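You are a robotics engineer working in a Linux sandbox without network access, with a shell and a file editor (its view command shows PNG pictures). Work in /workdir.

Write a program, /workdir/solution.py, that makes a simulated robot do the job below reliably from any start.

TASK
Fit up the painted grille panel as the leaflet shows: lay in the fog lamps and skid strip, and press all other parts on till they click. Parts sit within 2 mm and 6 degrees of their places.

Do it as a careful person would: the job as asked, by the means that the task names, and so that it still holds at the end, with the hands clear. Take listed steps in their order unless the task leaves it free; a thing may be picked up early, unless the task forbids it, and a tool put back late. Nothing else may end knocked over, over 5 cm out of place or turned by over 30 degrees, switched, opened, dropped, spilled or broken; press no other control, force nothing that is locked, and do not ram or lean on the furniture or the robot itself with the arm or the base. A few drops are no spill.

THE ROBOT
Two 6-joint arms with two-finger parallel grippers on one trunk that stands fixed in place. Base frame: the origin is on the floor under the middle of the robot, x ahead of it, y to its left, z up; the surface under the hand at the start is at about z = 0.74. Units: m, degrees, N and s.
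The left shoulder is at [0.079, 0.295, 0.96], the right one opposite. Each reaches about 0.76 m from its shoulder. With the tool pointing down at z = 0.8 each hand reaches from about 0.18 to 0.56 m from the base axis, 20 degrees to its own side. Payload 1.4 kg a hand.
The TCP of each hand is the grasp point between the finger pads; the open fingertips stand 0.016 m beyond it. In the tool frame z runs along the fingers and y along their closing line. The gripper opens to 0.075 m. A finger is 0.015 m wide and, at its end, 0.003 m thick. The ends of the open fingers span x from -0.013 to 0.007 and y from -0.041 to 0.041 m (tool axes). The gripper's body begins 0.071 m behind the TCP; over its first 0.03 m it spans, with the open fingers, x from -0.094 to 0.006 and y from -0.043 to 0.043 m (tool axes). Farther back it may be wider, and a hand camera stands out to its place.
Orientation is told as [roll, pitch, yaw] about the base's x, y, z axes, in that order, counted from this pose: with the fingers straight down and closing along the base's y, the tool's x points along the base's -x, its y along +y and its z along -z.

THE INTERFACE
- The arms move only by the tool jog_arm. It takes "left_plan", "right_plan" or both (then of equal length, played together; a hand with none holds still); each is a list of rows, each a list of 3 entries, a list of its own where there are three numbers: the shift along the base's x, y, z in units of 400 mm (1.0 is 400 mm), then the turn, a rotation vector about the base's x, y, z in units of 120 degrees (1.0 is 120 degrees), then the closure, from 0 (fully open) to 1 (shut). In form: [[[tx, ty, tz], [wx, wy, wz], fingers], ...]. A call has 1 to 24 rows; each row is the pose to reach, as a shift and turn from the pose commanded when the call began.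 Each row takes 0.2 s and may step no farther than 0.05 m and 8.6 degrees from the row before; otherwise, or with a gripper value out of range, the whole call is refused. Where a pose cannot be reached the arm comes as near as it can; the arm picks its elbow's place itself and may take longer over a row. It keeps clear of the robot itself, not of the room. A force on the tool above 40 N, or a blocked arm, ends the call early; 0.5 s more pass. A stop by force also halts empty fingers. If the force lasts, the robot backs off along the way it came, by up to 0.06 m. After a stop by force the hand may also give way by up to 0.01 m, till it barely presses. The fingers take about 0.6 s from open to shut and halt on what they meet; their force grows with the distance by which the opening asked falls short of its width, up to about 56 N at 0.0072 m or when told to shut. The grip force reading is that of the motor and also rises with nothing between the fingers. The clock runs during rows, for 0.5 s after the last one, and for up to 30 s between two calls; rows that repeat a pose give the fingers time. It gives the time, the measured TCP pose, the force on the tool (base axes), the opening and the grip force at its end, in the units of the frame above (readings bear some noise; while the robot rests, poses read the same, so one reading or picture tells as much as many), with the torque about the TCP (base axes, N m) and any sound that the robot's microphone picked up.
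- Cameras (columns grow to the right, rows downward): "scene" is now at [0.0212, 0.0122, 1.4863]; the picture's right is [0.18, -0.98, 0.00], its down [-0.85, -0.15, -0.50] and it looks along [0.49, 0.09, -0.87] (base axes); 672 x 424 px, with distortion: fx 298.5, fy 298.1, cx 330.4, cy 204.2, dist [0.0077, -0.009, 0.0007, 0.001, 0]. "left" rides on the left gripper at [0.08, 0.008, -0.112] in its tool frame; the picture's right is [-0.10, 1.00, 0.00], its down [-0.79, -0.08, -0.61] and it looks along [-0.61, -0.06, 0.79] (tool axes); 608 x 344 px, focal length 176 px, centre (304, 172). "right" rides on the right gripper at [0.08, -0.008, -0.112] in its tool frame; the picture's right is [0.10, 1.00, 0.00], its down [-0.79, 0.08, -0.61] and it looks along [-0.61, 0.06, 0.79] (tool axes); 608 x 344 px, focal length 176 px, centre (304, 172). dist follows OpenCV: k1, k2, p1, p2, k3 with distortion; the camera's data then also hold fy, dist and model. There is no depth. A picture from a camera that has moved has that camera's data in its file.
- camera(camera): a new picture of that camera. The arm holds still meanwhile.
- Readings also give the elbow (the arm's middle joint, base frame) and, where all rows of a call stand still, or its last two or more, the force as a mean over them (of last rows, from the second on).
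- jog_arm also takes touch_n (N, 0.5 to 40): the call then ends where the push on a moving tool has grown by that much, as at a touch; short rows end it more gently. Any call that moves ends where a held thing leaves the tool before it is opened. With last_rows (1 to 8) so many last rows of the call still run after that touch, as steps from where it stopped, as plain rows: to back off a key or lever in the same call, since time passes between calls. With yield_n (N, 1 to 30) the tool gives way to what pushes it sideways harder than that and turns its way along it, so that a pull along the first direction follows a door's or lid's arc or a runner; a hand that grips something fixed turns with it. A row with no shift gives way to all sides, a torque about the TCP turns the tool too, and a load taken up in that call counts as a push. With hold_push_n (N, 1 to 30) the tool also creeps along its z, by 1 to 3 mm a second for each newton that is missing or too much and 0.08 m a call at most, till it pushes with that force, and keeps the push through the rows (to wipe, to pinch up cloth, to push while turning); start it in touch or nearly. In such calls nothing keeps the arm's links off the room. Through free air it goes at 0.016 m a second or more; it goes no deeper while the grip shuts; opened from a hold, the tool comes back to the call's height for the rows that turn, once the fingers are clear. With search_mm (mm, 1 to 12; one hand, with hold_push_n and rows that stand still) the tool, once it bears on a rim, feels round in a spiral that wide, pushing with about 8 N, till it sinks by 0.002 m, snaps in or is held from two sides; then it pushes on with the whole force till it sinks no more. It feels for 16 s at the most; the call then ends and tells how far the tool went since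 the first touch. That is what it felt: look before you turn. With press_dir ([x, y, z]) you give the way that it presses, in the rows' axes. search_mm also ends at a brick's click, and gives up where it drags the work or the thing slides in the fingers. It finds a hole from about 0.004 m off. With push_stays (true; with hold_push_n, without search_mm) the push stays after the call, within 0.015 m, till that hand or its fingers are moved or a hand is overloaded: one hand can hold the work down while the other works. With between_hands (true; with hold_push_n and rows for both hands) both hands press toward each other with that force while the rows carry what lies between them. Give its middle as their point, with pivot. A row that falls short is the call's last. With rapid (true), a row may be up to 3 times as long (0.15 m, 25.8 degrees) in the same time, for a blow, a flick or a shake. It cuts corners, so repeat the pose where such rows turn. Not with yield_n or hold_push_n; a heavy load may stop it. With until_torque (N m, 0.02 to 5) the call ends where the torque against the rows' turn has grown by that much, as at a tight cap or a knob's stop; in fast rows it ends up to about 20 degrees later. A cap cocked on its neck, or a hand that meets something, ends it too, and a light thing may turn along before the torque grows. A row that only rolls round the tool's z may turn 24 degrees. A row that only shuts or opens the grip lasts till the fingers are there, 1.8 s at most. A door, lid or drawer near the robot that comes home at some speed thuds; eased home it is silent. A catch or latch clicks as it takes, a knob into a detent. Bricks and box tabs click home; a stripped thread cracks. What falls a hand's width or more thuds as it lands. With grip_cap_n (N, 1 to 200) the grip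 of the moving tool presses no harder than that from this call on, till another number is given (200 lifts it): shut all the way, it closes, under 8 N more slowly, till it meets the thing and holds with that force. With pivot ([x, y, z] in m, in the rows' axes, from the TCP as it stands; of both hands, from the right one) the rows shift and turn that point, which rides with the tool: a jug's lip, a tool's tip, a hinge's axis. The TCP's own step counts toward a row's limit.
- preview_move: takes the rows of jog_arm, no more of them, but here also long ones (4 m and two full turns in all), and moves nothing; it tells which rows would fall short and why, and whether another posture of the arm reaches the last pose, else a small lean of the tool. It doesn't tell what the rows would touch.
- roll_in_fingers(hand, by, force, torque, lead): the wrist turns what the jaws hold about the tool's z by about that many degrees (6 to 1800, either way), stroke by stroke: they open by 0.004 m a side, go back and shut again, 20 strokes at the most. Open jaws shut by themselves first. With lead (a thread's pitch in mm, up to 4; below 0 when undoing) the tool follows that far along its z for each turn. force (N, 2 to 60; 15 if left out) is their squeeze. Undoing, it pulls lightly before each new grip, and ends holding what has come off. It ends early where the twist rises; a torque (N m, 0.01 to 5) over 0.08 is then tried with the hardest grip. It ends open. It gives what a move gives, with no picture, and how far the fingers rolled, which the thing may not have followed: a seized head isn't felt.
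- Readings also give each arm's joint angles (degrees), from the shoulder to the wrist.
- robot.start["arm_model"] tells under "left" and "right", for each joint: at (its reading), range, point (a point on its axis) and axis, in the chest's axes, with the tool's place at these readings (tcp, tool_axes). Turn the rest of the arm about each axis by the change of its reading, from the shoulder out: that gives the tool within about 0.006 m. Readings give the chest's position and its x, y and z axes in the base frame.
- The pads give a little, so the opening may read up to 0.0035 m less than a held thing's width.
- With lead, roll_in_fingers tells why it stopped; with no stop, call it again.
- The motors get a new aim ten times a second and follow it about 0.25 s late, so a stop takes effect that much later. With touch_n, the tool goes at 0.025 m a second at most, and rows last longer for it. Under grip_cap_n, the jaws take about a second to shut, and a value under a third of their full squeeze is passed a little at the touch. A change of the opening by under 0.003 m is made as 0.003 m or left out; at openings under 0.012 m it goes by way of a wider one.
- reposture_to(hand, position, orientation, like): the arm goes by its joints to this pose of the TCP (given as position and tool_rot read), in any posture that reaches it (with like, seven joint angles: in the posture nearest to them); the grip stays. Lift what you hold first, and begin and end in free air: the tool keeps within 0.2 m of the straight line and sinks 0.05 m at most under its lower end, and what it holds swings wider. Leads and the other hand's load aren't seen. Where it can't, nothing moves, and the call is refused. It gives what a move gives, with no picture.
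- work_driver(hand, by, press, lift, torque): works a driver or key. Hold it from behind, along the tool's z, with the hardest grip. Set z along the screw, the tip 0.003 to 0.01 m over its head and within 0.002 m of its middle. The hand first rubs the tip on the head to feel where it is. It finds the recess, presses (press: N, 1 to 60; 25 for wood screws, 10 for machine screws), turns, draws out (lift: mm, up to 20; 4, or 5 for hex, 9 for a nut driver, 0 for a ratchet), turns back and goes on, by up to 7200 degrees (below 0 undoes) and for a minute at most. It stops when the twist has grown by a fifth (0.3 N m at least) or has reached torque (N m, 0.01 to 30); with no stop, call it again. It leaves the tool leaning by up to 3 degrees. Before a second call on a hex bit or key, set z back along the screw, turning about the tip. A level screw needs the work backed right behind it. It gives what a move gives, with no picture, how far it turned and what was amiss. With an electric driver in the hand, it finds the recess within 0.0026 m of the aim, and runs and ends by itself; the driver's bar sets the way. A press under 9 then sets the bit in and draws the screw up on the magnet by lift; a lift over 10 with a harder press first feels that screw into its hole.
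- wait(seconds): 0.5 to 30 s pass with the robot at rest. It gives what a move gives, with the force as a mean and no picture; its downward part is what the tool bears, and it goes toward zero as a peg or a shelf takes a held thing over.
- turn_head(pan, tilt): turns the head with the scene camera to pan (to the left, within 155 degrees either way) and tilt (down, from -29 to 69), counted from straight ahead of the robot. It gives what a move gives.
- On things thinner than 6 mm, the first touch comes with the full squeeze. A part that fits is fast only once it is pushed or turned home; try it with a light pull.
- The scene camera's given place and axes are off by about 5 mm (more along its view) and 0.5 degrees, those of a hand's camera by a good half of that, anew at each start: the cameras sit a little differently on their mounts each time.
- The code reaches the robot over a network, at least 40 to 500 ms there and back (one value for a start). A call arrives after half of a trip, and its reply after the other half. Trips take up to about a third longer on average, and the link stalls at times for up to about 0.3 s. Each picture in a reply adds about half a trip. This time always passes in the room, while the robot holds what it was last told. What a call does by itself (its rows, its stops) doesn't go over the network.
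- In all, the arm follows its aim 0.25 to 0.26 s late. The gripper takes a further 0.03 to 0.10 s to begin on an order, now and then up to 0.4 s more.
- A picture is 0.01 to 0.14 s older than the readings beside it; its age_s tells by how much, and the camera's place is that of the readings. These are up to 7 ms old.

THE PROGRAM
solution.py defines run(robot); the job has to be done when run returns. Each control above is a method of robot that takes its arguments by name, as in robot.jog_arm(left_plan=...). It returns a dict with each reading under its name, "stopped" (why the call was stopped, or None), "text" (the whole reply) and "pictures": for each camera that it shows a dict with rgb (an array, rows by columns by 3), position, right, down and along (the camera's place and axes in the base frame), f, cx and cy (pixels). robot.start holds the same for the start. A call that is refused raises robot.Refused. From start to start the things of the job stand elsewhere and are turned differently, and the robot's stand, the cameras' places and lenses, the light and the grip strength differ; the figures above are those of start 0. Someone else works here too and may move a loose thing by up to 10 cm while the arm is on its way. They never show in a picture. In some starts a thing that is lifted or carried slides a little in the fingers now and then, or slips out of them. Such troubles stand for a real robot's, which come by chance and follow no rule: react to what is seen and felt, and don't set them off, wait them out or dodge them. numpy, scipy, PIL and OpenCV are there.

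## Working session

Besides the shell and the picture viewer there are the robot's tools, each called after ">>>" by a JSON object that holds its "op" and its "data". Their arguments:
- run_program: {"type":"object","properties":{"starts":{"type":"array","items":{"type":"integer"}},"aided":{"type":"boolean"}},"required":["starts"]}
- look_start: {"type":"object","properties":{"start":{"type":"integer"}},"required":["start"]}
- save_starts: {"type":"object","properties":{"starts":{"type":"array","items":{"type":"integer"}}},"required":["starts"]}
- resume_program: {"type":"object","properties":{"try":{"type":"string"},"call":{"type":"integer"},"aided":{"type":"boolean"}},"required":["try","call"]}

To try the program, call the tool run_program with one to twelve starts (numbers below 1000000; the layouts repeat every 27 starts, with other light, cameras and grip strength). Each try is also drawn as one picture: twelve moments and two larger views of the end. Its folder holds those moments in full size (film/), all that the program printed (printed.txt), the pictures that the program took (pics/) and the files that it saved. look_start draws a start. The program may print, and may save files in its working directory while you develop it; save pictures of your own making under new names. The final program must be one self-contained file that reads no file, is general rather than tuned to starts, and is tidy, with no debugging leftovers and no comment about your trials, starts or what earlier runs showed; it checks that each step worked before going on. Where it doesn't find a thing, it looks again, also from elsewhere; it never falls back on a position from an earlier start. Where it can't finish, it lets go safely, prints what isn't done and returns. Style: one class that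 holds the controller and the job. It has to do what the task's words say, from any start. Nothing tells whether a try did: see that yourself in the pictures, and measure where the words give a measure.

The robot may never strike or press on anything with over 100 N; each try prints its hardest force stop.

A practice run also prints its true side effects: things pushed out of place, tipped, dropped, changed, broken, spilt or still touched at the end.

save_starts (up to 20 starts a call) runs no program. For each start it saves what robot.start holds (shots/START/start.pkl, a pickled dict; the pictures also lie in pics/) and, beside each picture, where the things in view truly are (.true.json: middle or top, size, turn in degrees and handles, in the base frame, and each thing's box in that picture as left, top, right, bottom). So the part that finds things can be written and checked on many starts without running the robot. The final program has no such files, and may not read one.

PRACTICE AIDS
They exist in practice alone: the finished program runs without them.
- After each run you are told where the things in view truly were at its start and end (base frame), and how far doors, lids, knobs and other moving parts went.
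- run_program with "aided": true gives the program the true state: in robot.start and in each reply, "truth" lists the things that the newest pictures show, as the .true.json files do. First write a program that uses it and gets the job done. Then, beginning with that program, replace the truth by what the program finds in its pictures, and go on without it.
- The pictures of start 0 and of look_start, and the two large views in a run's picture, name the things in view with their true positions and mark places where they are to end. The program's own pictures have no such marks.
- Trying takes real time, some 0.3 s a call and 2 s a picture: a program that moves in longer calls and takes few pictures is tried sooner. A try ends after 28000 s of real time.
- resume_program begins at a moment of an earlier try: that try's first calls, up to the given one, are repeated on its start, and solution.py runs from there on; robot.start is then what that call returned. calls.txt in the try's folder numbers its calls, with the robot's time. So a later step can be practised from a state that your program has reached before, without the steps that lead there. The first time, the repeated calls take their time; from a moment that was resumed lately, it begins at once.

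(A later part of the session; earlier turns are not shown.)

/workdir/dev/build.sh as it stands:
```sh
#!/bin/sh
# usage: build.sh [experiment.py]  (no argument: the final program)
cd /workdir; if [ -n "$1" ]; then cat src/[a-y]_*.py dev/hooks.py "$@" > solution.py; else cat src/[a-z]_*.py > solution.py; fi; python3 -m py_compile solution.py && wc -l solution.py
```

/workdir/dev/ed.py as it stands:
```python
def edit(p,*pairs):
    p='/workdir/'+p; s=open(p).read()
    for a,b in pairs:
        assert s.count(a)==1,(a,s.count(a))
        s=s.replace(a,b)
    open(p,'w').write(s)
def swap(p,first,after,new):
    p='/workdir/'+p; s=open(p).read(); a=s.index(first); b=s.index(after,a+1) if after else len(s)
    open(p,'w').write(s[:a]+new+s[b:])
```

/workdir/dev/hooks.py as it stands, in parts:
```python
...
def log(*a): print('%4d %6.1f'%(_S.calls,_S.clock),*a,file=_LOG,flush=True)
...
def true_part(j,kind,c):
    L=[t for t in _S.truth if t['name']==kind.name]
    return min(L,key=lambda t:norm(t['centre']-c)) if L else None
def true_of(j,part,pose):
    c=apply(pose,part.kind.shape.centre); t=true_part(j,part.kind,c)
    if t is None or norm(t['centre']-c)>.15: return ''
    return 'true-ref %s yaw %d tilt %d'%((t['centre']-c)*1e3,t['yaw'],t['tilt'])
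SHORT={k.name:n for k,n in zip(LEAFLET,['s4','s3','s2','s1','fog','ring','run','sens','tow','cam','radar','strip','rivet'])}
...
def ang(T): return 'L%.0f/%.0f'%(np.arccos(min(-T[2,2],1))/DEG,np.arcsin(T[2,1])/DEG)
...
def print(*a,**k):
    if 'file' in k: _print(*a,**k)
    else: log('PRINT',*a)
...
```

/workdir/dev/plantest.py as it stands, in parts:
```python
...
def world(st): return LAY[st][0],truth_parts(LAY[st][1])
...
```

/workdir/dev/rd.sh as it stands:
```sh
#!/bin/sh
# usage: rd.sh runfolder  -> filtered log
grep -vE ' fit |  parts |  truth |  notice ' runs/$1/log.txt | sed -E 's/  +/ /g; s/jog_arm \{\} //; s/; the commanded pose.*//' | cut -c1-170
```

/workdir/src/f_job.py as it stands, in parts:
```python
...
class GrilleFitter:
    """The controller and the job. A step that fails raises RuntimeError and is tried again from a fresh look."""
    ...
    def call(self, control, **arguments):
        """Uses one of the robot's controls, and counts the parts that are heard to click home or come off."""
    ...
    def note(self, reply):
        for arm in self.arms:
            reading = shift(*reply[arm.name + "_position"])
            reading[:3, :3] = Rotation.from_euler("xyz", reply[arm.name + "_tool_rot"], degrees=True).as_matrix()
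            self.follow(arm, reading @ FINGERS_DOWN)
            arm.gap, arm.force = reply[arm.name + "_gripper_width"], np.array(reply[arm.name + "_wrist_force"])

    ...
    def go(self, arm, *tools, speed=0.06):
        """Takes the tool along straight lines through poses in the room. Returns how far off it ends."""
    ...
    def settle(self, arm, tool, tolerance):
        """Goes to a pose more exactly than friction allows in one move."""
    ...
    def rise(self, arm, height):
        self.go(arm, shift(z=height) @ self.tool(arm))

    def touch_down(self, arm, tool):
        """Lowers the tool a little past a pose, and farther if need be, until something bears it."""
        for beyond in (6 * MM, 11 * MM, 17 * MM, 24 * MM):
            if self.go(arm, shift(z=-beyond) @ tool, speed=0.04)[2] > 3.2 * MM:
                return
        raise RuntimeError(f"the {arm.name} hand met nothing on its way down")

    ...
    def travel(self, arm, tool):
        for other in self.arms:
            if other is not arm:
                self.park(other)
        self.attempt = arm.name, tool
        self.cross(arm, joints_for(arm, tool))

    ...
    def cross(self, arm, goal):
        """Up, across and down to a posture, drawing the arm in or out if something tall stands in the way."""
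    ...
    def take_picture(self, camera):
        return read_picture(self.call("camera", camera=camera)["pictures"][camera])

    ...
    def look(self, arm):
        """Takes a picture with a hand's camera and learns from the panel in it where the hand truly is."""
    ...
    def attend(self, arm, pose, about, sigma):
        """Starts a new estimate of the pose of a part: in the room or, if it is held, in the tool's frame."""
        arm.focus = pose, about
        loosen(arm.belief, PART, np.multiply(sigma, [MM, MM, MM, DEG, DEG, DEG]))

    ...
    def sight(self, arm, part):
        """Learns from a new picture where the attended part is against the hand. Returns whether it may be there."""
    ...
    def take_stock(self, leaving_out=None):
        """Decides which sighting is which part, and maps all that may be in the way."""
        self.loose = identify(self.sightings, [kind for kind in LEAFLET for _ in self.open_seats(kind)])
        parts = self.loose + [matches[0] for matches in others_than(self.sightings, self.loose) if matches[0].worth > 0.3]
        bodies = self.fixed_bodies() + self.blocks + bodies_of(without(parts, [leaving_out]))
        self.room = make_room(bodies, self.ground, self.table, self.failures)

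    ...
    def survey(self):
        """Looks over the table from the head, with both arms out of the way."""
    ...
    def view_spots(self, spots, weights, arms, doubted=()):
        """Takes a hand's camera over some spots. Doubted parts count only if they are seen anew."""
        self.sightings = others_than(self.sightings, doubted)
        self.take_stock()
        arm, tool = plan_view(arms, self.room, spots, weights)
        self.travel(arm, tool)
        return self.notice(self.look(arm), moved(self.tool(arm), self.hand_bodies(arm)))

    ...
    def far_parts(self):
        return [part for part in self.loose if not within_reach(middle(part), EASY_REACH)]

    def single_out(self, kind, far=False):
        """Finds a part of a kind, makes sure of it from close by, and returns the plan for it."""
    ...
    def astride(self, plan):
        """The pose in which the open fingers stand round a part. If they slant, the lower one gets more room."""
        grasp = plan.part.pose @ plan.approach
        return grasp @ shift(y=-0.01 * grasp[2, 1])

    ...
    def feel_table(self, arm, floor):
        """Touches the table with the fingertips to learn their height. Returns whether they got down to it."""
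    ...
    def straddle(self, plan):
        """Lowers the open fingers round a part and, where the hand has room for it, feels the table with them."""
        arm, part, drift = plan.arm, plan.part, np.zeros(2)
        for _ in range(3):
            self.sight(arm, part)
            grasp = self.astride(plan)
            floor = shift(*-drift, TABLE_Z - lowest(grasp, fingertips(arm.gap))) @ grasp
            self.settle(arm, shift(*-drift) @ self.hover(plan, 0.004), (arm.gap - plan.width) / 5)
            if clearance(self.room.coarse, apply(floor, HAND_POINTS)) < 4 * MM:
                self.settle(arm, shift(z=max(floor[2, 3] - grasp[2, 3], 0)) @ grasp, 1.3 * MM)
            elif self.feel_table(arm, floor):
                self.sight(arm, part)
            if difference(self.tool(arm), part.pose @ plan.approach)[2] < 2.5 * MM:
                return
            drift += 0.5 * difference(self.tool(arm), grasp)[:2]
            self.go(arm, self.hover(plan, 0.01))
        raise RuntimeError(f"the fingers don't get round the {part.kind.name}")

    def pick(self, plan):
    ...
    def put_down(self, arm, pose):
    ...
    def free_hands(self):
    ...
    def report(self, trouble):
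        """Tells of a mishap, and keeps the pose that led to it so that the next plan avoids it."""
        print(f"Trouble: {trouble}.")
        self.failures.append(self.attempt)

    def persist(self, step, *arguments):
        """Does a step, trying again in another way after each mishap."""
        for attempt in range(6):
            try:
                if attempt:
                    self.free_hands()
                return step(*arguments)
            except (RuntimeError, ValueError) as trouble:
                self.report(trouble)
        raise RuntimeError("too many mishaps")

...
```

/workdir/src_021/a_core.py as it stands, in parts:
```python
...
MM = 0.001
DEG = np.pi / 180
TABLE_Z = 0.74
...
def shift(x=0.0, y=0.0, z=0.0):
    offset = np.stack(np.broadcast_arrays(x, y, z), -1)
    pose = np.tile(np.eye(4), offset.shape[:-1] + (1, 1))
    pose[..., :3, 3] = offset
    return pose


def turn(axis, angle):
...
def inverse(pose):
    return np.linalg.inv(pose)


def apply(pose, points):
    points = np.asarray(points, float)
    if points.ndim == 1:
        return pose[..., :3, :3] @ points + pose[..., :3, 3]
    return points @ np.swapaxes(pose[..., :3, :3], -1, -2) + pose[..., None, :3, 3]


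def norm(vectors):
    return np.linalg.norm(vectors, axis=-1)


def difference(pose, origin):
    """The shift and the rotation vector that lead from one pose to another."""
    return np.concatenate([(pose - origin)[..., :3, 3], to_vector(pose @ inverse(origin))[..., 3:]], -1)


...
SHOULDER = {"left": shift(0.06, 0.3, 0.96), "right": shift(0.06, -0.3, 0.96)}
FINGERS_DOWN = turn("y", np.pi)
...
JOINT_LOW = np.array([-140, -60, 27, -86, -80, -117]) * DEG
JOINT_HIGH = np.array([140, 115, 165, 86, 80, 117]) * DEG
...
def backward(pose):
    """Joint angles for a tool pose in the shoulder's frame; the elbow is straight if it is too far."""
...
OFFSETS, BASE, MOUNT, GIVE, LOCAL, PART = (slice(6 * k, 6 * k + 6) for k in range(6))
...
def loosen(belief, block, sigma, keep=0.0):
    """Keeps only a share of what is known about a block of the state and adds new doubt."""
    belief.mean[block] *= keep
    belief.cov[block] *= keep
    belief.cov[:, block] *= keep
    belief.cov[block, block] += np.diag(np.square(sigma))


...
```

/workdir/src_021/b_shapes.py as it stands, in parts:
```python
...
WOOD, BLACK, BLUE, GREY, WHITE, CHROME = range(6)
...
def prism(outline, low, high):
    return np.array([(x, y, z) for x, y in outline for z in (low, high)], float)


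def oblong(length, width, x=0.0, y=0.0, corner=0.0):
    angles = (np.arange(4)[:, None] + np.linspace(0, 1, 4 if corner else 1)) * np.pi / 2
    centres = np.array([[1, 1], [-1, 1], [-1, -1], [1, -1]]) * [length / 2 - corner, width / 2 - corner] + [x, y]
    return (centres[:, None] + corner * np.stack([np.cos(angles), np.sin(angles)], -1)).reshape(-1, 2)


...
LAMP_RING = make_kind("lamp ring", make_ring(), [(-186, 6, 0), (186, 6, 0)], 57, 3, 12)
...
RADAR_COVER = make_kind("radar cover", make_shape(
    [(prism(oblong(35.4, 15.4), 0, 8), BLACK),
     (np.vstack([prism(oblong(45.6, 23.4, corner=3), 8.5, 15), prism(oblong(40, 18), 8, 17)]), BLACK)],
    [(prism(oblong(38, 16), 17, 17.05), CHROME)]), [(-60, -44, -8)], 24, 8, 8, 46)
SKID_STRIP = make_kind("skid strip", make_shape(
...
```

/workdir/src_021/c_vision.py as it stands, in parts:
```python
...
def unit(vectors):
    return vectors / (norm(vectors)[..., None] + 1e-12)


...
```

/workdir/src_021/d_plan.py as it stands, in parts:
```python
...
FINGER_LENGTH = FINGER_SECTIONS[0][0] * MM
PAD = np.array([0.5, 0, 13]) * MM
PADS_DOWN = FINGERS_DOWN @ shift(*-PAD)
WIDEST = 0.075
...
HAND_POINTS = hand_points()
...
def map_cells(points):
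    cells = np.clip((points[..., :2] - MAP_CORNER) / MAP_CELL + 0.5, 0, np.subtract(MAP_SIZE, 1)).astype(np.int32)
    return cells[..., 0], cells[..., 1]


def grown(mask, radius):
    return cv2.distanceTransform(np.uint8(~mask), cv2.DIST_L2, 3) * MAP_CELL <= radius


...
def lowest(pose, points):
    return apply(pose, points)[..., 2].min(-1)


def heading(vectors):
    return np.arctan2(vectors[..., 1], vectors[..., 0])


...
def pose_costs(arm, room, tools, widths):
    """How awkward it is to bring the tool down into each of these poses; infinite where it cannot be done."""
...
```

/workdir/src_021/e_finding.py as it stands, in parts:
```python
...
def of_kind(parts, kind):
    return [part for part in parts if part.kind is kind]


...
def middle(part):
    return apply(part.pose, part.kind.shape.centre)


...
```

```bash
cd /workdir; cat > /tmp/e.py <<'EOF'
exec(open('/workdir/dev/ed.py').read())
edit('src/f_job.py',
('''        for _ in range(3):
            self.sight(arm, part)
            grasp = self.astride(plan)
''','''        for _ in range(3):
            if not self.sight(arm, part) and not self.failed_here():
                raise RuntimeError(f"the {part.kind.name} isn't where it was seen")
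            grasp = self.astride(plan)
'''),
('''            elif self.feel_table(arm, floor):
''','''            elif self.feel_table(arm, floor):
                loosen(arm.belief, PART, [2.5 * MM, 2.5 * MM, 0, 0, 0, 0], 1)
'''),
('''    def persist(self''','''    def failed_here(self):
        return any(norm((tool - self.attempt[1])[:2, 3]) < 0.02 for _, tool in self.failures)

    def persist(self'''))
edit('src/b_shapes.py',
('''    [(prism(oblong(35.4, 15.4), 0, 8), BLACK),
     (np.vstack([prism(oblong(45.6, 23.4, corner=3), 8.5, 15), prism(oblong(40, 18), 8, 17)]), BLACK)],
    [(prism(oblong(38, 16), 17, 17.05), CHROME)]), [(-60, -44, -8)], 24, 8, 8, 46)''',
'''    [(prism(oblong(35.4, 15.4), 0, 8), BLACK), (prism(oblong(45.6, 23.4, corner=3), 8.3, 15), BLACK),
     (np.vstack([prism(oblong(44, 22, corner=3), 15, 15.3), prism(oblong(40, 18), 15, 17)]), CHROME)]),
    [(-60, -44, -8)], 24, 8, 8, 46)'''))
EOF
python3 /tmp/e.py; for s in 57 63 76 80; do echo == $s; dev/rs.sh 020_start$s | head -8; done; cat dev/near.py | head -30
```

```text
== 57
 52 132.3 the fingers missed the parking sensor. <sight #16> sens left cost 349 at [688.5 -3. ] [-40 -30 37] -> [-40 -30 -17] w25 STOP [514.3 287. ] #14
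 437 864.9 neither hand can get there. <press run> run left cost 9 at [306. 421.5] [ 0 16 16] -> [ 0 16 96] w16 seat #93
 564 1090.3 LOOKROUND parking sensor
 596 1196.6 no parking sensor is in sight. <LOOKROUND parking> sens right cost 18 at [ 681. -211.5] [ 0 -36 12] -> [ 0 -36 21] w22 seat #124
 601 1206.9 LOOKROUND parking sensor
 632 1308.7 no parking sensor is in sight. <LOOKROUND parking> 
 637 1318.8 LOOKROUND parking sensor
 667 1429.9 no parking sensor is in sight. <LOOKROUND parking> 
== 63
 51 123.9 (the held thing left the tool <picked #16> radar right cost 548 at [ 760.5 -217.5] [-31 -49 60] -> [-31 -49 60] w42 STOP [ 400.9 -488.4] #14
 75 176.5 the fingers missed the lamp ring. <sight #21> ring left cost 243 at [760.5 372. ] [ 36 14 -103] -> [ 36 14 -101] w9 STOP [446.7 282.4] #17
 301 641.2 (the held thing left the tool <picked #78> fog left cost 44 at [598.5 414. ] [ 0 -24 15] -> [ 0 -24 -127] w48 STOP [413.7 20.6] #76
 407 875.2 LOOKROUND lamp ring
 441 1003.1 no lamp ring is in sight. <LOOKROUND lamp> ring left cost 4 at [522. 319.5] [ 0 16 98] -> [ 0 16 105] w57 seat #91
 447 1016.0 LOOKROUND lamp ring
 479 1120.3 no lamp ring is in sight. <LOOKROUND lamp> 
 506 1177.5 the fingers don't get round the lamp ring. <sight #129> ring left cost 307 at [790.5 333. ] [ 46 8 -109] -> [ 46 8 -90] w10 STOP [401.8 -5.3] #123
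== 76
 76 160.4 the fingers don't get round the lamp ring. <sight #17> ring left cost 231 at [757.5 112.5] [ 17 -53 -52] -> [ 17 -53 -108] w7 STOP [554.4 207.3] #14
 100 217.8 (the held thing left the tool <picked #23> s4 right cost 50 at [367.5 21. ] [ 0 -20 88] -> [-21 -19 99] w12 seat #20
 106 231.1 LOOKROUND longest chrome slat
 118 277.2 LOOKROUND longest chrome slat
 237 594.5 the fingers missed the long chrome slat. <sight #53> s3 right cost 38 at [445.5 -30. ] [ 0 -28 92] -> [-14 -27 98] w12 seat #51
 253 623.4 the fingers missed the long chrome slat. <sight #56> s3 right cost 38 at [447. -33.] [ 0 -24 91] -> [-13 -23 97] w12 seat #54
 271 655.8 the fingers missed the long chrome slat. <sight #59> s3 right cost 43 at [448.5 -33. ] [ 0 -20 91] -> [-13 -20 96] w12 seat #57
 288 686.4 the fingers missed the long chrome slat. <sight #62> s3 right cost 41 at [447. -31.5] [ 0 12 90] -> [ 16 12 -85] w12 seat #60
== 80
 533 1215.4 the fingers don't get round the parking sensor. <sight #125> sens left cost 133 at [645. 9.] [ 0 -40 -13] -> [ 0 -40 -48] w22 seat #122
 570 1295.5 the fingers don't get round the parking sensor. <sight #129> sens left cost 163 at [645. 9.] [ 0 -44 2] -> [ 0 -44 -48] w22 seat #126
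 613 1384.8 the fingers don't get round the parking sensor. <sight #133> sens left cost 184 at [646.5 9. ] [ 0 -40 -17] -> [ 0 -40 -48] w22 seat #130
 648 1460.0 the fingers don't get round the parking sensor. <sight #137> sens left cost 207 at [645. 9.] [ 0 -36 -34] -> [ 0 -36 -108] w22 STOP [ 366.3 -171.3] #134
 688 1541.9 the fingers don't get round the parking sensor. <sight #141> sens left cost 229 at [645. 9.] [ 0 -40 -5] -> [ 0 -40 -48] w22 seat #138
 729 1627.4 the fingers don't get round the parking sensor. <sight #145> sens left cost 250 at [645. 9.] [ 0 -36 -34] -> [ 0 -36 -117] w22 STOP [ 361.3 -142.9] #142
 731 1631.9 Not done: parking sensor, towing eye cover, front camera, radar cover, skid strip, push rivet, push rivet, push rivet, push rivet <sight #145> 
 734 1641.6 END fitted 11 clicks 9 fails 6 real 1248 cpu 98
exec(open('/workdir/dev/notice.py').read().split("if __name__")[0])
# usage: near.py run:x,y,half:n,n  -> top view and 'present' round a place
ims=[]
for a in sys.argv[1:]:
    r,c,ns=a.split(':'); R=Rec(r); x,y,h=map(float,c.split(','))
    (x0,x1),(y0,y1)=map_cells(np.array([[x-h,y-h],[x+h,y+h]]))
    ground=set_aside_bulky(replay(R,1)[2])
    for n in map(int,ns.split(',')):
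        e,p,view,kinds=replay(R,n); bulky=set_aside_bulky(view)
        if R.pics[n]['cam']!='scene': bulky|=ground; exec(os.environ.get('M','view.present &= ~grown(ground, 6 * MM)'))
        found=find_things(view,[k for k in LEAFLET if any(k is x for x in kinds)])
        print(r,n,'eye',view.eye,' ; '.join(brief(m[:3]) for m in found if norm(middle(m[0])[:2]-(x,y))<h))
        S=int(os.environ.get('S',220)); z=lambda im:cv2.resize(np.ascontiguousarray(im),(S,S),interpolation=cv2.INTER_NEAREST)
        ev=np.uint8(127+127*view.evidence[[BLACK,GREY,BLUE]].transpose(1,2,0))
        ims.append(np.vstack([label(z(topim(p,view,found,bulky,(x0,x1,y0,y1))),'%s #%d'%(r[9:],n)),z(ev[x0:x1,y0:y1][::-1,::-1])]))
save('a',grid(ims,int(os.environ.get('C',6))))
```

```bash
cd /workdir; sed -n '/^SHOULDER/,/^STIFFNESS/p;/^def forward/,/^def yielding/p' src/a_core.py; head -20 dev/pinned.py
```

```text
SHOULDER = {"left": shift(0.06, 0.3, 0.96), "right": shift(0.06, -0.3, 0.96)}
FINGERS_DOWN = turn("y", np.pi)
WRIST_TO_TOOL = shift(-0.044, 0, -0.1663) @ FINGERS_DOWN
SHOULDER_OFFSET, UPPER_ARM, FOREARM, FOREARM_BEND, WRIST_LINK = 0.02, 0.264, 0.25224, 13.76 * DEG, 0.074
JOINT_LOW = np.array([-140, -60, 27, -86, -80, -117]) * DEG
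JOINT_HIGH = np.array([140, 115, 165, 86, 80, 117]) * DEG
FRICTION = np.array([0.17, 0.33, 0.26, 0.15, 0.19, 0.16]) * DEG
STIFFNESS = np.array([80, 80, 80, 10, 10, 10])
def forward(joints):
    """Tool pose in the shoulder's frame."""
    azimuth, shoulder, elbow, pitch, swing, roll = np.moveaxis(joints, -1, 0)
    return (turn("z", azimuth) @ shift(x=SHOULDER_OFFSET) @ turn("y", shoulder) @ shift(z=UPPER_ARM)
            @ turn("y", elbow - FOREARM_BEND) @ shift(z=FOREARM) @ turn("y", pitch + FOREARM_BEND - np.pi)
            @ shift(z=-WRIST_LINK) @ turn("x", swing) @ turn("z", roll) @ WRIST_TO_TOOL)


def backward(pose):
    """Joint angles for a tool pose in the shoulder's frame; the elbow is straight if it is too far."""
    wrist = pose @ inverse(WRIST_TO_TOOL)
    azimuth = np.arctan2(wrist[..., 1, 3], wrist[..., 0, 3])
    wrist = turn("z", -azimuth) @ wrist
    lean = np.arctan2(wrist[..., 0, 2], wrist[..., 2, 2])
    swing = -np.arcsin(np.clip(wrist[..., 1, 2], -1, 1))
    roll = np.arctan2(wrist[..., 1, 0], wrist[..., 1, 1])
    out = wrist[..., 0, 3] + WRIST_LINK * np.sin(lean) - SHOULDER_OFFSET
    up = wrist[..., 2, 3] + WRIST_LINK * np.cos(lean)
    bend = np.arccos(np.clip((out**2 + up**2 - UPPER_ARM**2 - FOREARM**2) / (2 * UPPER_ARM * FOREARM), -1, 1))
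    shoulder = np.arctan2(out, up) - np.arctan2(FOREARM * np.sin(bend), UPPER_ARM + FOREARM * np.cos(bend))
    elbow = bend + FOREARM_BEND
    return np.stack([azimuth, shoulder, elbow, lean + np.pi - shoulder - elbow, swing, roll], -1)


def yielding(joints, point=(0, 0, 0.015)):
exec(open('/workdir/dev/plantest.py').read().split("if __name__=='__main__':\n  A=arms")[0].replace("exec(open('/workdir/dev/dettest.py').read())","exec(open('/workdir/dev/dettest.py').read().split('if __name__')[0])"))
for st in range(27):
    P,parts=world(st)
    for kind in LEAFLET:
        for k,q in enumerate([x for x in parts if x.kind is kind]):
            room=room_for(P,parts,q)
            d=cv2.distanceTransform(np.uint8(room.fine==0),cv2.DIST_L2,5)*MAP_CELL
            g=d[map_cells(apply(q.pose,kind.shape.points))]
            if g.min()<0.008: print(st,SHORT[kind.name],q.pose[:2,3].round(3),'gap min %.0f max %.0f'%(g.min()*1e3,g.max()*1e3))
            q.pose=P@kind.seats[k]
```

```bash
cd /workdir; head -1 dev/pinned.py > dev/phead.py; cat > dev/farlist.py <<'EOF'
exec(open('/workdir/dev/phead.py').read())
for st in range(27):
    P,parts=world(st); out=[]
    for q in parts:
        r=min(norm(middle(q)[:2]-s[:2,3]) for s in SHOULDER.values())
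        if r>0.655: out.append('%s(%.3f,%.3f) r%.3f'%(SHORT[q.kind.name],*middle(q)[:2],r))
    if out: print(st,'panel',P[:2,3].round(2),int(heading(P[:,0])/DEG),'|',' '.join(out))
# reach of a level grip by lean, pads 5 mm over the table
for roll in (0,30,60,90,110):
  row=[]
  for lean in (30,40,45,50,55,60,65,70,75):
    r=np.arange(0.5,0.85,0.002)
    T=shift(0.06+r,0.3,0.752)@turn('y',-lean*DEG)@turn('z',roll*DEG)@PADS_DOWN
    j=backward(inverse(SHOULDER['left'])@T); ok=(np.minimum(j-JOINT_LOW,JOINT_HIGH-j)>3*DEG).all(1)
    row.append('%d:%.3f(h%d)'%(lean,r[ok].max() if ok.any() else 0,(lowest(T[0],HAND_POINTS)-TABLE_Z)/MM))
  print(roll,*row)
EOF
OMP_NUM_THREADS=1 timeout 500 python3 dev/farlist.py
```

```text
3 panel [0.54 0.01] -84 | fog(0.713,0.080) r0.689 fog(0.733,0.304) r0.673 sens(0.697,0.001) r0.704
5 panel [ 0.54 -0.02] -89 | tow(0.737,-0.281) r0.677
6 panel [ 0.49 -0.05] -93 | sens(0.730,-0.283) r0.670
9 panel [0.58 0.01] -90 | ring(0.766,0.366) r0.709 radar(0.760,-0.224) r0.704
10 panel [ 0.47 -0.04] -94 | ring(0.729,0.310) r0.669
11 panel [0.52 0.18] -90 | cam(0.695,0.001) r0.702
22 panel [ 0.58 -0.08] -88 | fog(0.735,0.225) r0.679 strip(0.673,-0.553) r0.663 ring(0.759,0.115) r0.723
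23 panel [0.49 0.03] -92 | cam(0.712,-0.169) r0.665
24 panel [0.5  0.14] -83 | sens(0.744,-0.225) r0.688
0 30:0.618(h68) 40:0.658(h43) 45:0.678(h31) 50:0.696(h18) 55:0.712(h4) 60:0.726(h-10) 65:0.738(h-24) 70:0.746(h-39) 75:0.754(h-53)
30 30:0.622(h70) 40:0.662(h46) 45:0.682(h34) 50:0.698(h21) 55:0.714(h8) 60:0.728(h-5) 65:0.738(h-19) 70:0.748(h-33) 75:0.754(h-47)
60 30:0.636(h64) 40:0.674(h50) 45:0.692(h43) 50:0.708(h35) 55:0.722(h27) 60:0.734(h19) 65:0.742(h8) 70:0.750(h-3) 75:0.754(h-16)
90 30:0.654(h63) 40:0.690(h48) 45:0.706(h40) 50:0.720(h33) 55:0.732(h24) 60:0.742(h16) 65:0.748(h8) 70:0.752(h0) 75:0.752(h-7)
110 30:0.668(h48) 40:0.702(h29) 45:0.716(h19) 50:0.730(h10) 55:0.740(h0) 60:0.746(h-8) 65:0.752(h-18) 70:0.754(h-27) 75:0.752(h-36)
```

```bash
cd /workdir; cat dev/ln.sh; dev/ln.sh 020_start57 36 52 | cut -c1-200; echo; dev/ln.sh 020_start63 36 75 | cut -c1-200; echo; dev/ln.sh 020_start76 36 76 | cut -c1-200
```

```text
#!/bin/sh
# usage: ln.sh run from to (call numbers)
/workdir/dev/rd.sh $1 | awk -v a=$2 -v b=$3 '$1>=a && $1<=b' | sed -E 's/^ *([0-9]+) [0-9.]+ /\1 /; s/\[ /[/g; s/ \]/]/g; s/true-ref/T/'
37 PLAN sens left cost 349 at [688.5 -3.] [-40 -30 37] -> [-40 -30 -17] w25 STOP [514.3 287.] #14 T [8.5 4. -0.5] yaw -162 tilt 0
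43 sight #15 [18.8 13.1 23.6 -0.1 -0.1 0.2] T [9.9 4.6 -0.5] yaw -162 tilt 0
45 felt 0.3 True
46 sight #16 [2.6 -1.2 -0.6 -0.7 0.4 -0.] T [10.1 4.9 -0.5] yaw -162 tilt 0
52 PRINT Trouble: the fingers missed the parking sensor.

36 PLAN radar right cost 548 at [760.5 -217.5] [-31 -49 60] -> [-31 -49 60] w42 STOP [400.9 -488.4] #14 T [-0.5 -6.5 -0.5] yaw -7 tilt 0
40 sight #15 [19. 3.8 17.8 -1.9 -0.9 -2.3] T [-1.9 -5.5 -0.5] yaw -7 tilt 0
44 felt 1.8 True
45 sight #16 [3.3 -1.2 -1.2 -0.3 1. 0.5] T [-1.9 -5.4 -0.5] yaw -7 tilt 0
50 picked #16 gap 23.8 grip [0.5 -0. 0.4 0. 0.2 0.] T [-2.8 -4.3 -1.] yaw -7 tilt 0
51 F [-0.4, 0.4, 0.9] w 0.0 stopped in row 5 (right hand): the held thing left the tool
51 PRINT Trouble: the right arm was held up (stopped in row 5 (right hand): the held thing left the tool
58 PLAN ring left cost 243 at [760.5 372.] [36 14 -103] -> [36 14 -101] w9 STOP [446.7 282.4] #17 T [5.5 -6. 0.2] yaw 173 tilt 0
61 sight #18 [-5.6 -9.1 25.3 0.4 0.3 0.1] T [1.3 -5.7 0.3] yaw 173 tilt 0
63 felt 6.7 True
64 sight #19 [1. -4.5 1.1 1.5 0.2 -0.] T [1.8 -5.5 0.3] yaw 173 tilt 0
66 sight #20 [-2.2 -5.7 17.7 -0.5 0.4 -0.3] T [1.4 -5.2 0.3] yaw 173 tilt 0
68 felt 1.5 True
69 sight #21 [-6. 3.5 2.4 0.5 -0.3 0.1] T [1.4 -4.9 0.3] yaw 173 tilt 0
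75 PRINT Trouble: the fingers missed the lamp ring.

37 PLAN ring left cost 231 at [757.5 112.5] [17 -53 -52] -> [17 -53 -108] w7 STOP [554.4 207.3] #14 T [1.5 2.5 0.2] yaw -134 tilt 0
41 sight #15 [15.4 -1.1 19.2 0.1 0.6 0.2] T [-4.2 4.7 0.2] yaw -134 tilt 0
53 sight #16 [3.1 -1.3 4.4 0.2 0.4 0.3] T [-6.4 5. 0.2] yaw -133 tilt 0
65 sight #17 [4.4 -2.6 2.1 0.6 1.4 -0.1] T [-6.9 3. 0.2] yaw -133 tilt 0
76 PRINT Trouble: the fingers don't get round the lamp ring.
```

```bash
cd /workdir; cat dev/pics.py; C=3 Z=0.8 python3 dev/pics.py 020_start57:14,15,16 020_start63:14,15,16 020_start63:17,18,21
```

```text
import sys,cv2,numpy as np,os
# usage: pics.py run:n[,n] ...
ims=[]; C=int(os.environ.get('C',2)); Z=float(os.environ.get('Z',1))
for a in sys.argv[1:]:
    r,ns=a.split(':')
    for n in map(int,ns.split(',')):
        im=cv2.imread('/workdir/runs/%s/i%03d.jpg'%(r,n))
        if os.environ.get('B'): x0,y0,x1,y1=map(int,os.environ['B'].split(',')); im=im[y0:y1,x0:x1]
        im=cv2.resize(im,None,fx=Z,fy=Z,interpolation=cv2.INTER_CUBIC if Z>1 else cv2.INTER_AREA); cv2.putText(im,'%s #%d'%(r[9:],n),(3,14),0,.5,(0,255,255),1,cv2.LINE_AA); ims.append(im)
h,w=max(i.shape[0] for i in ims),max(i.shape[1] for i in ims)
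ims=[cv2.copyMakeBorder(i,0,h-i.shape[0],0,w-i.shape[1],0) for i in ims]; ims+=[0*ims[0]]*(-len(ims)%C)
os.system('rm -f /workdir/v/a.png'); cv2.imwrite('/workdir/v/a.png',np.vstack([np.hstack(ims[i:i+C]) for i in range(0,len(ims),C)]))
```

View /workdir/v/a.png

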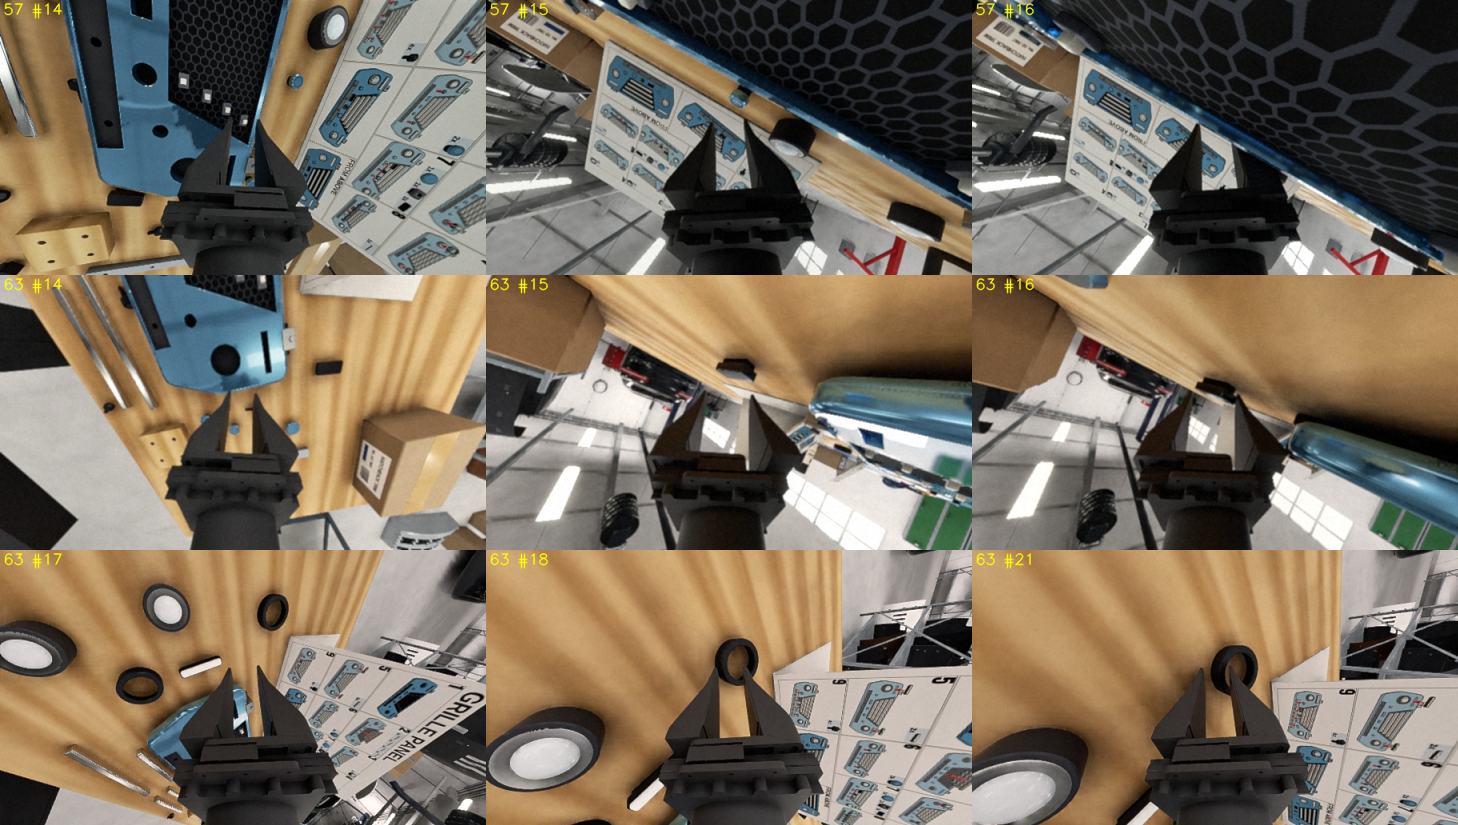

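```bash
cd /workdir
cat > dev/e22.py <<'EOF'
CAP=1500
def tr(j,part,c=None):
    j.take_picture('scene') if c is None else None
    t=true_part(j,part.kind,middle(part)); return t
def rshoulder(p): return min(norm(middle(p)[:2]-s[:2,3]) for s in SHOULDER.values())
def dragtest(j,part,beyond,deep):
    kind=part.kind; c=middle(part)
    spots=c*[1,1,0]+[[x,y,TABLE_Z+.01] for x in (-.03,0,.03) for y in (-.03,0,.03)]
    j.view_spots(spots,np.ones(9),j.arms,[part]); L=[p for p in of_kind(j.loose,kind) if norm(middle(p)-c)<.03]
    if not L: return
    part=L[0]; c=middle(part); t0=true_part(j,kind,c); j.take_stock(part)
    top=apply(part.pose,kind.shape.corners)[:,2].max(); best=[]
    free=j.room.table&~grown(j.room.fine>0,5*MM)
    for arm in j.arms:
        b=heading(c-SHOULDER[arm.name][:3,3])
        for a in (0,25,-25,50,-50):
            way=-0.045*turn('z',b+a*DEG)[:3,0]
            if not free[map_cells(apply(part.pose,kind.shape.points)+np.linspace(.2,1,5)[:,None,None]*way)].all(): continue
            T=np.array([shift(*(c[:2]-beyond*unit(way)[:2]),top)@turn('z',b)@turn('y',-l*DEG)@turn('z',r*DEG)@FINGERS_DOWN@shift(0,0,-FINGER_LENGTH) for l in range(42,60,2) for r in (-90,90)])
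            cost=pose_costs(arm,j.room,T,0.)+pose_costs(arm,j.room,shift(*way)@T,0.)+abs(a)
            best.append((cost.min(),arm,T[cost.argmin()],way))
    if not best: return
    cost,arm,tool,way=min(best,key=lambda e:e[0])
    if np.isinf(cost): log('DRAG unreachable',SHORT[kind.name],rshoulder(part)); return
    j.take_stock(); j.set_jaws(arm,0.0); j.travel(arm,shift(z=.014)@tool)
    rel=inverse(part.pose)@tool; j.attend(arm,part.pose,middle(part),[3,3,0,0,0,0]); GrilleFitter.sight(j,arm,part); tool=part.pose@rel
    t0=true_part(j,kind,c) or t0
    j.settle(arm,shift(z=.007)@tool,1.5*MM); j.touch_down(arm,tool); e=difference(j.tool(arm),tool)[:3]; n=_S.n; j.look(arm)
    j.go(arm,shift(z=-deep)@j.tool(arm),shift(*way[:2],-deep)@j.tool(arm),speed=.025); j.rise(arm,.03); j.look(arm)
    t1=true_part(j,kind,c+way/2)
    if t0 and t1:
        d=np.subtract(t1['centre'],t0['centre']); u=unit(way)
        log('DRAG',SHORT[kind.name],'r%.2f'%rshoulder(part),ang(tool),'ax%d'%(np.arccos(abs(u@part.pose[:3,0]))/DEG),'beyond %.0f land %.1f z%.1f deep %.0f'%(beyond/MM,-(e@u)/MM,e[2]/MM,deep/MM),'moved %.0f side %.0f tilt %d>%d #%d'%(d@u/MM,np.cross(u,d)[2]/MM,t0['tilt'],t1['tilt'],n))
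        part.pose=shift(*d[:2])@part.pose
def body(j):
    j.survey()
    for arm in j.arms: j.persist(j.calibrate,arm)
    sj=j.set_jaws; light=[0]
    def set_jaws(arm,opening):
        cap=4 if light[0] and opening==0 else 200
        arm.opening=opening
        j.note(j.call('jog_arm',grip_cap_n=cap,**{arm.name+'_plan':[[[0,0,0],[0,0,0],float(max(1-opening/WIDEST,0))]]*(12 if cap<9 else 5)}))
    j.set_jaws=set_jaws
    light[0]=1
    for kind in [p.kind for p in j.far_parts() if p.kind is not LAMP_RING]:
        for k in range(3):
            try:
                plan=j.single_out(kind,far=True)
                if plan.seat is None and plan.cost>100: j.pick(plan); j.put_down(plan.arm,plan.end); j.look(plan.arm); log('FETCHED',SHORT[kind.name],k,ang(plan.end@plan.grip),true_of(j,plan.part,plan.end))
                break
            except RuntimeError as e:
                j.report(e); j.free_hands(); j.look(_S.plan.arm); log('FETCHFAIL',SHORT[kind.name],k,true_of(j,_S.plan.part,_S.plan.part.pose))
    light[0]=0; rng=np.random.default_rng(int(j.panel[0,3]*1e6))
    for c,kind in [(middle(p),p.kind) for p in sorted(j.loose,key=lambda p:-rshoulder(p)) if rshoulder(p)>.42 and p.kind.length<.1][:10]:
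        L=[p for p in of_kind(j.loose,kind) if norm(middle(p)-c)<.03]
        try:
            if L: dragtest(j,L[0],-5*MM if kind is LAMP_RING else rng.choice([1,4])*MM,rng.choice([4,8])*MM)
        except RuntimeError as e: j.report(e); j.free_hands()
EOF
dev/build.sh dev/e22.py
```

```text
1765 solution.py
```

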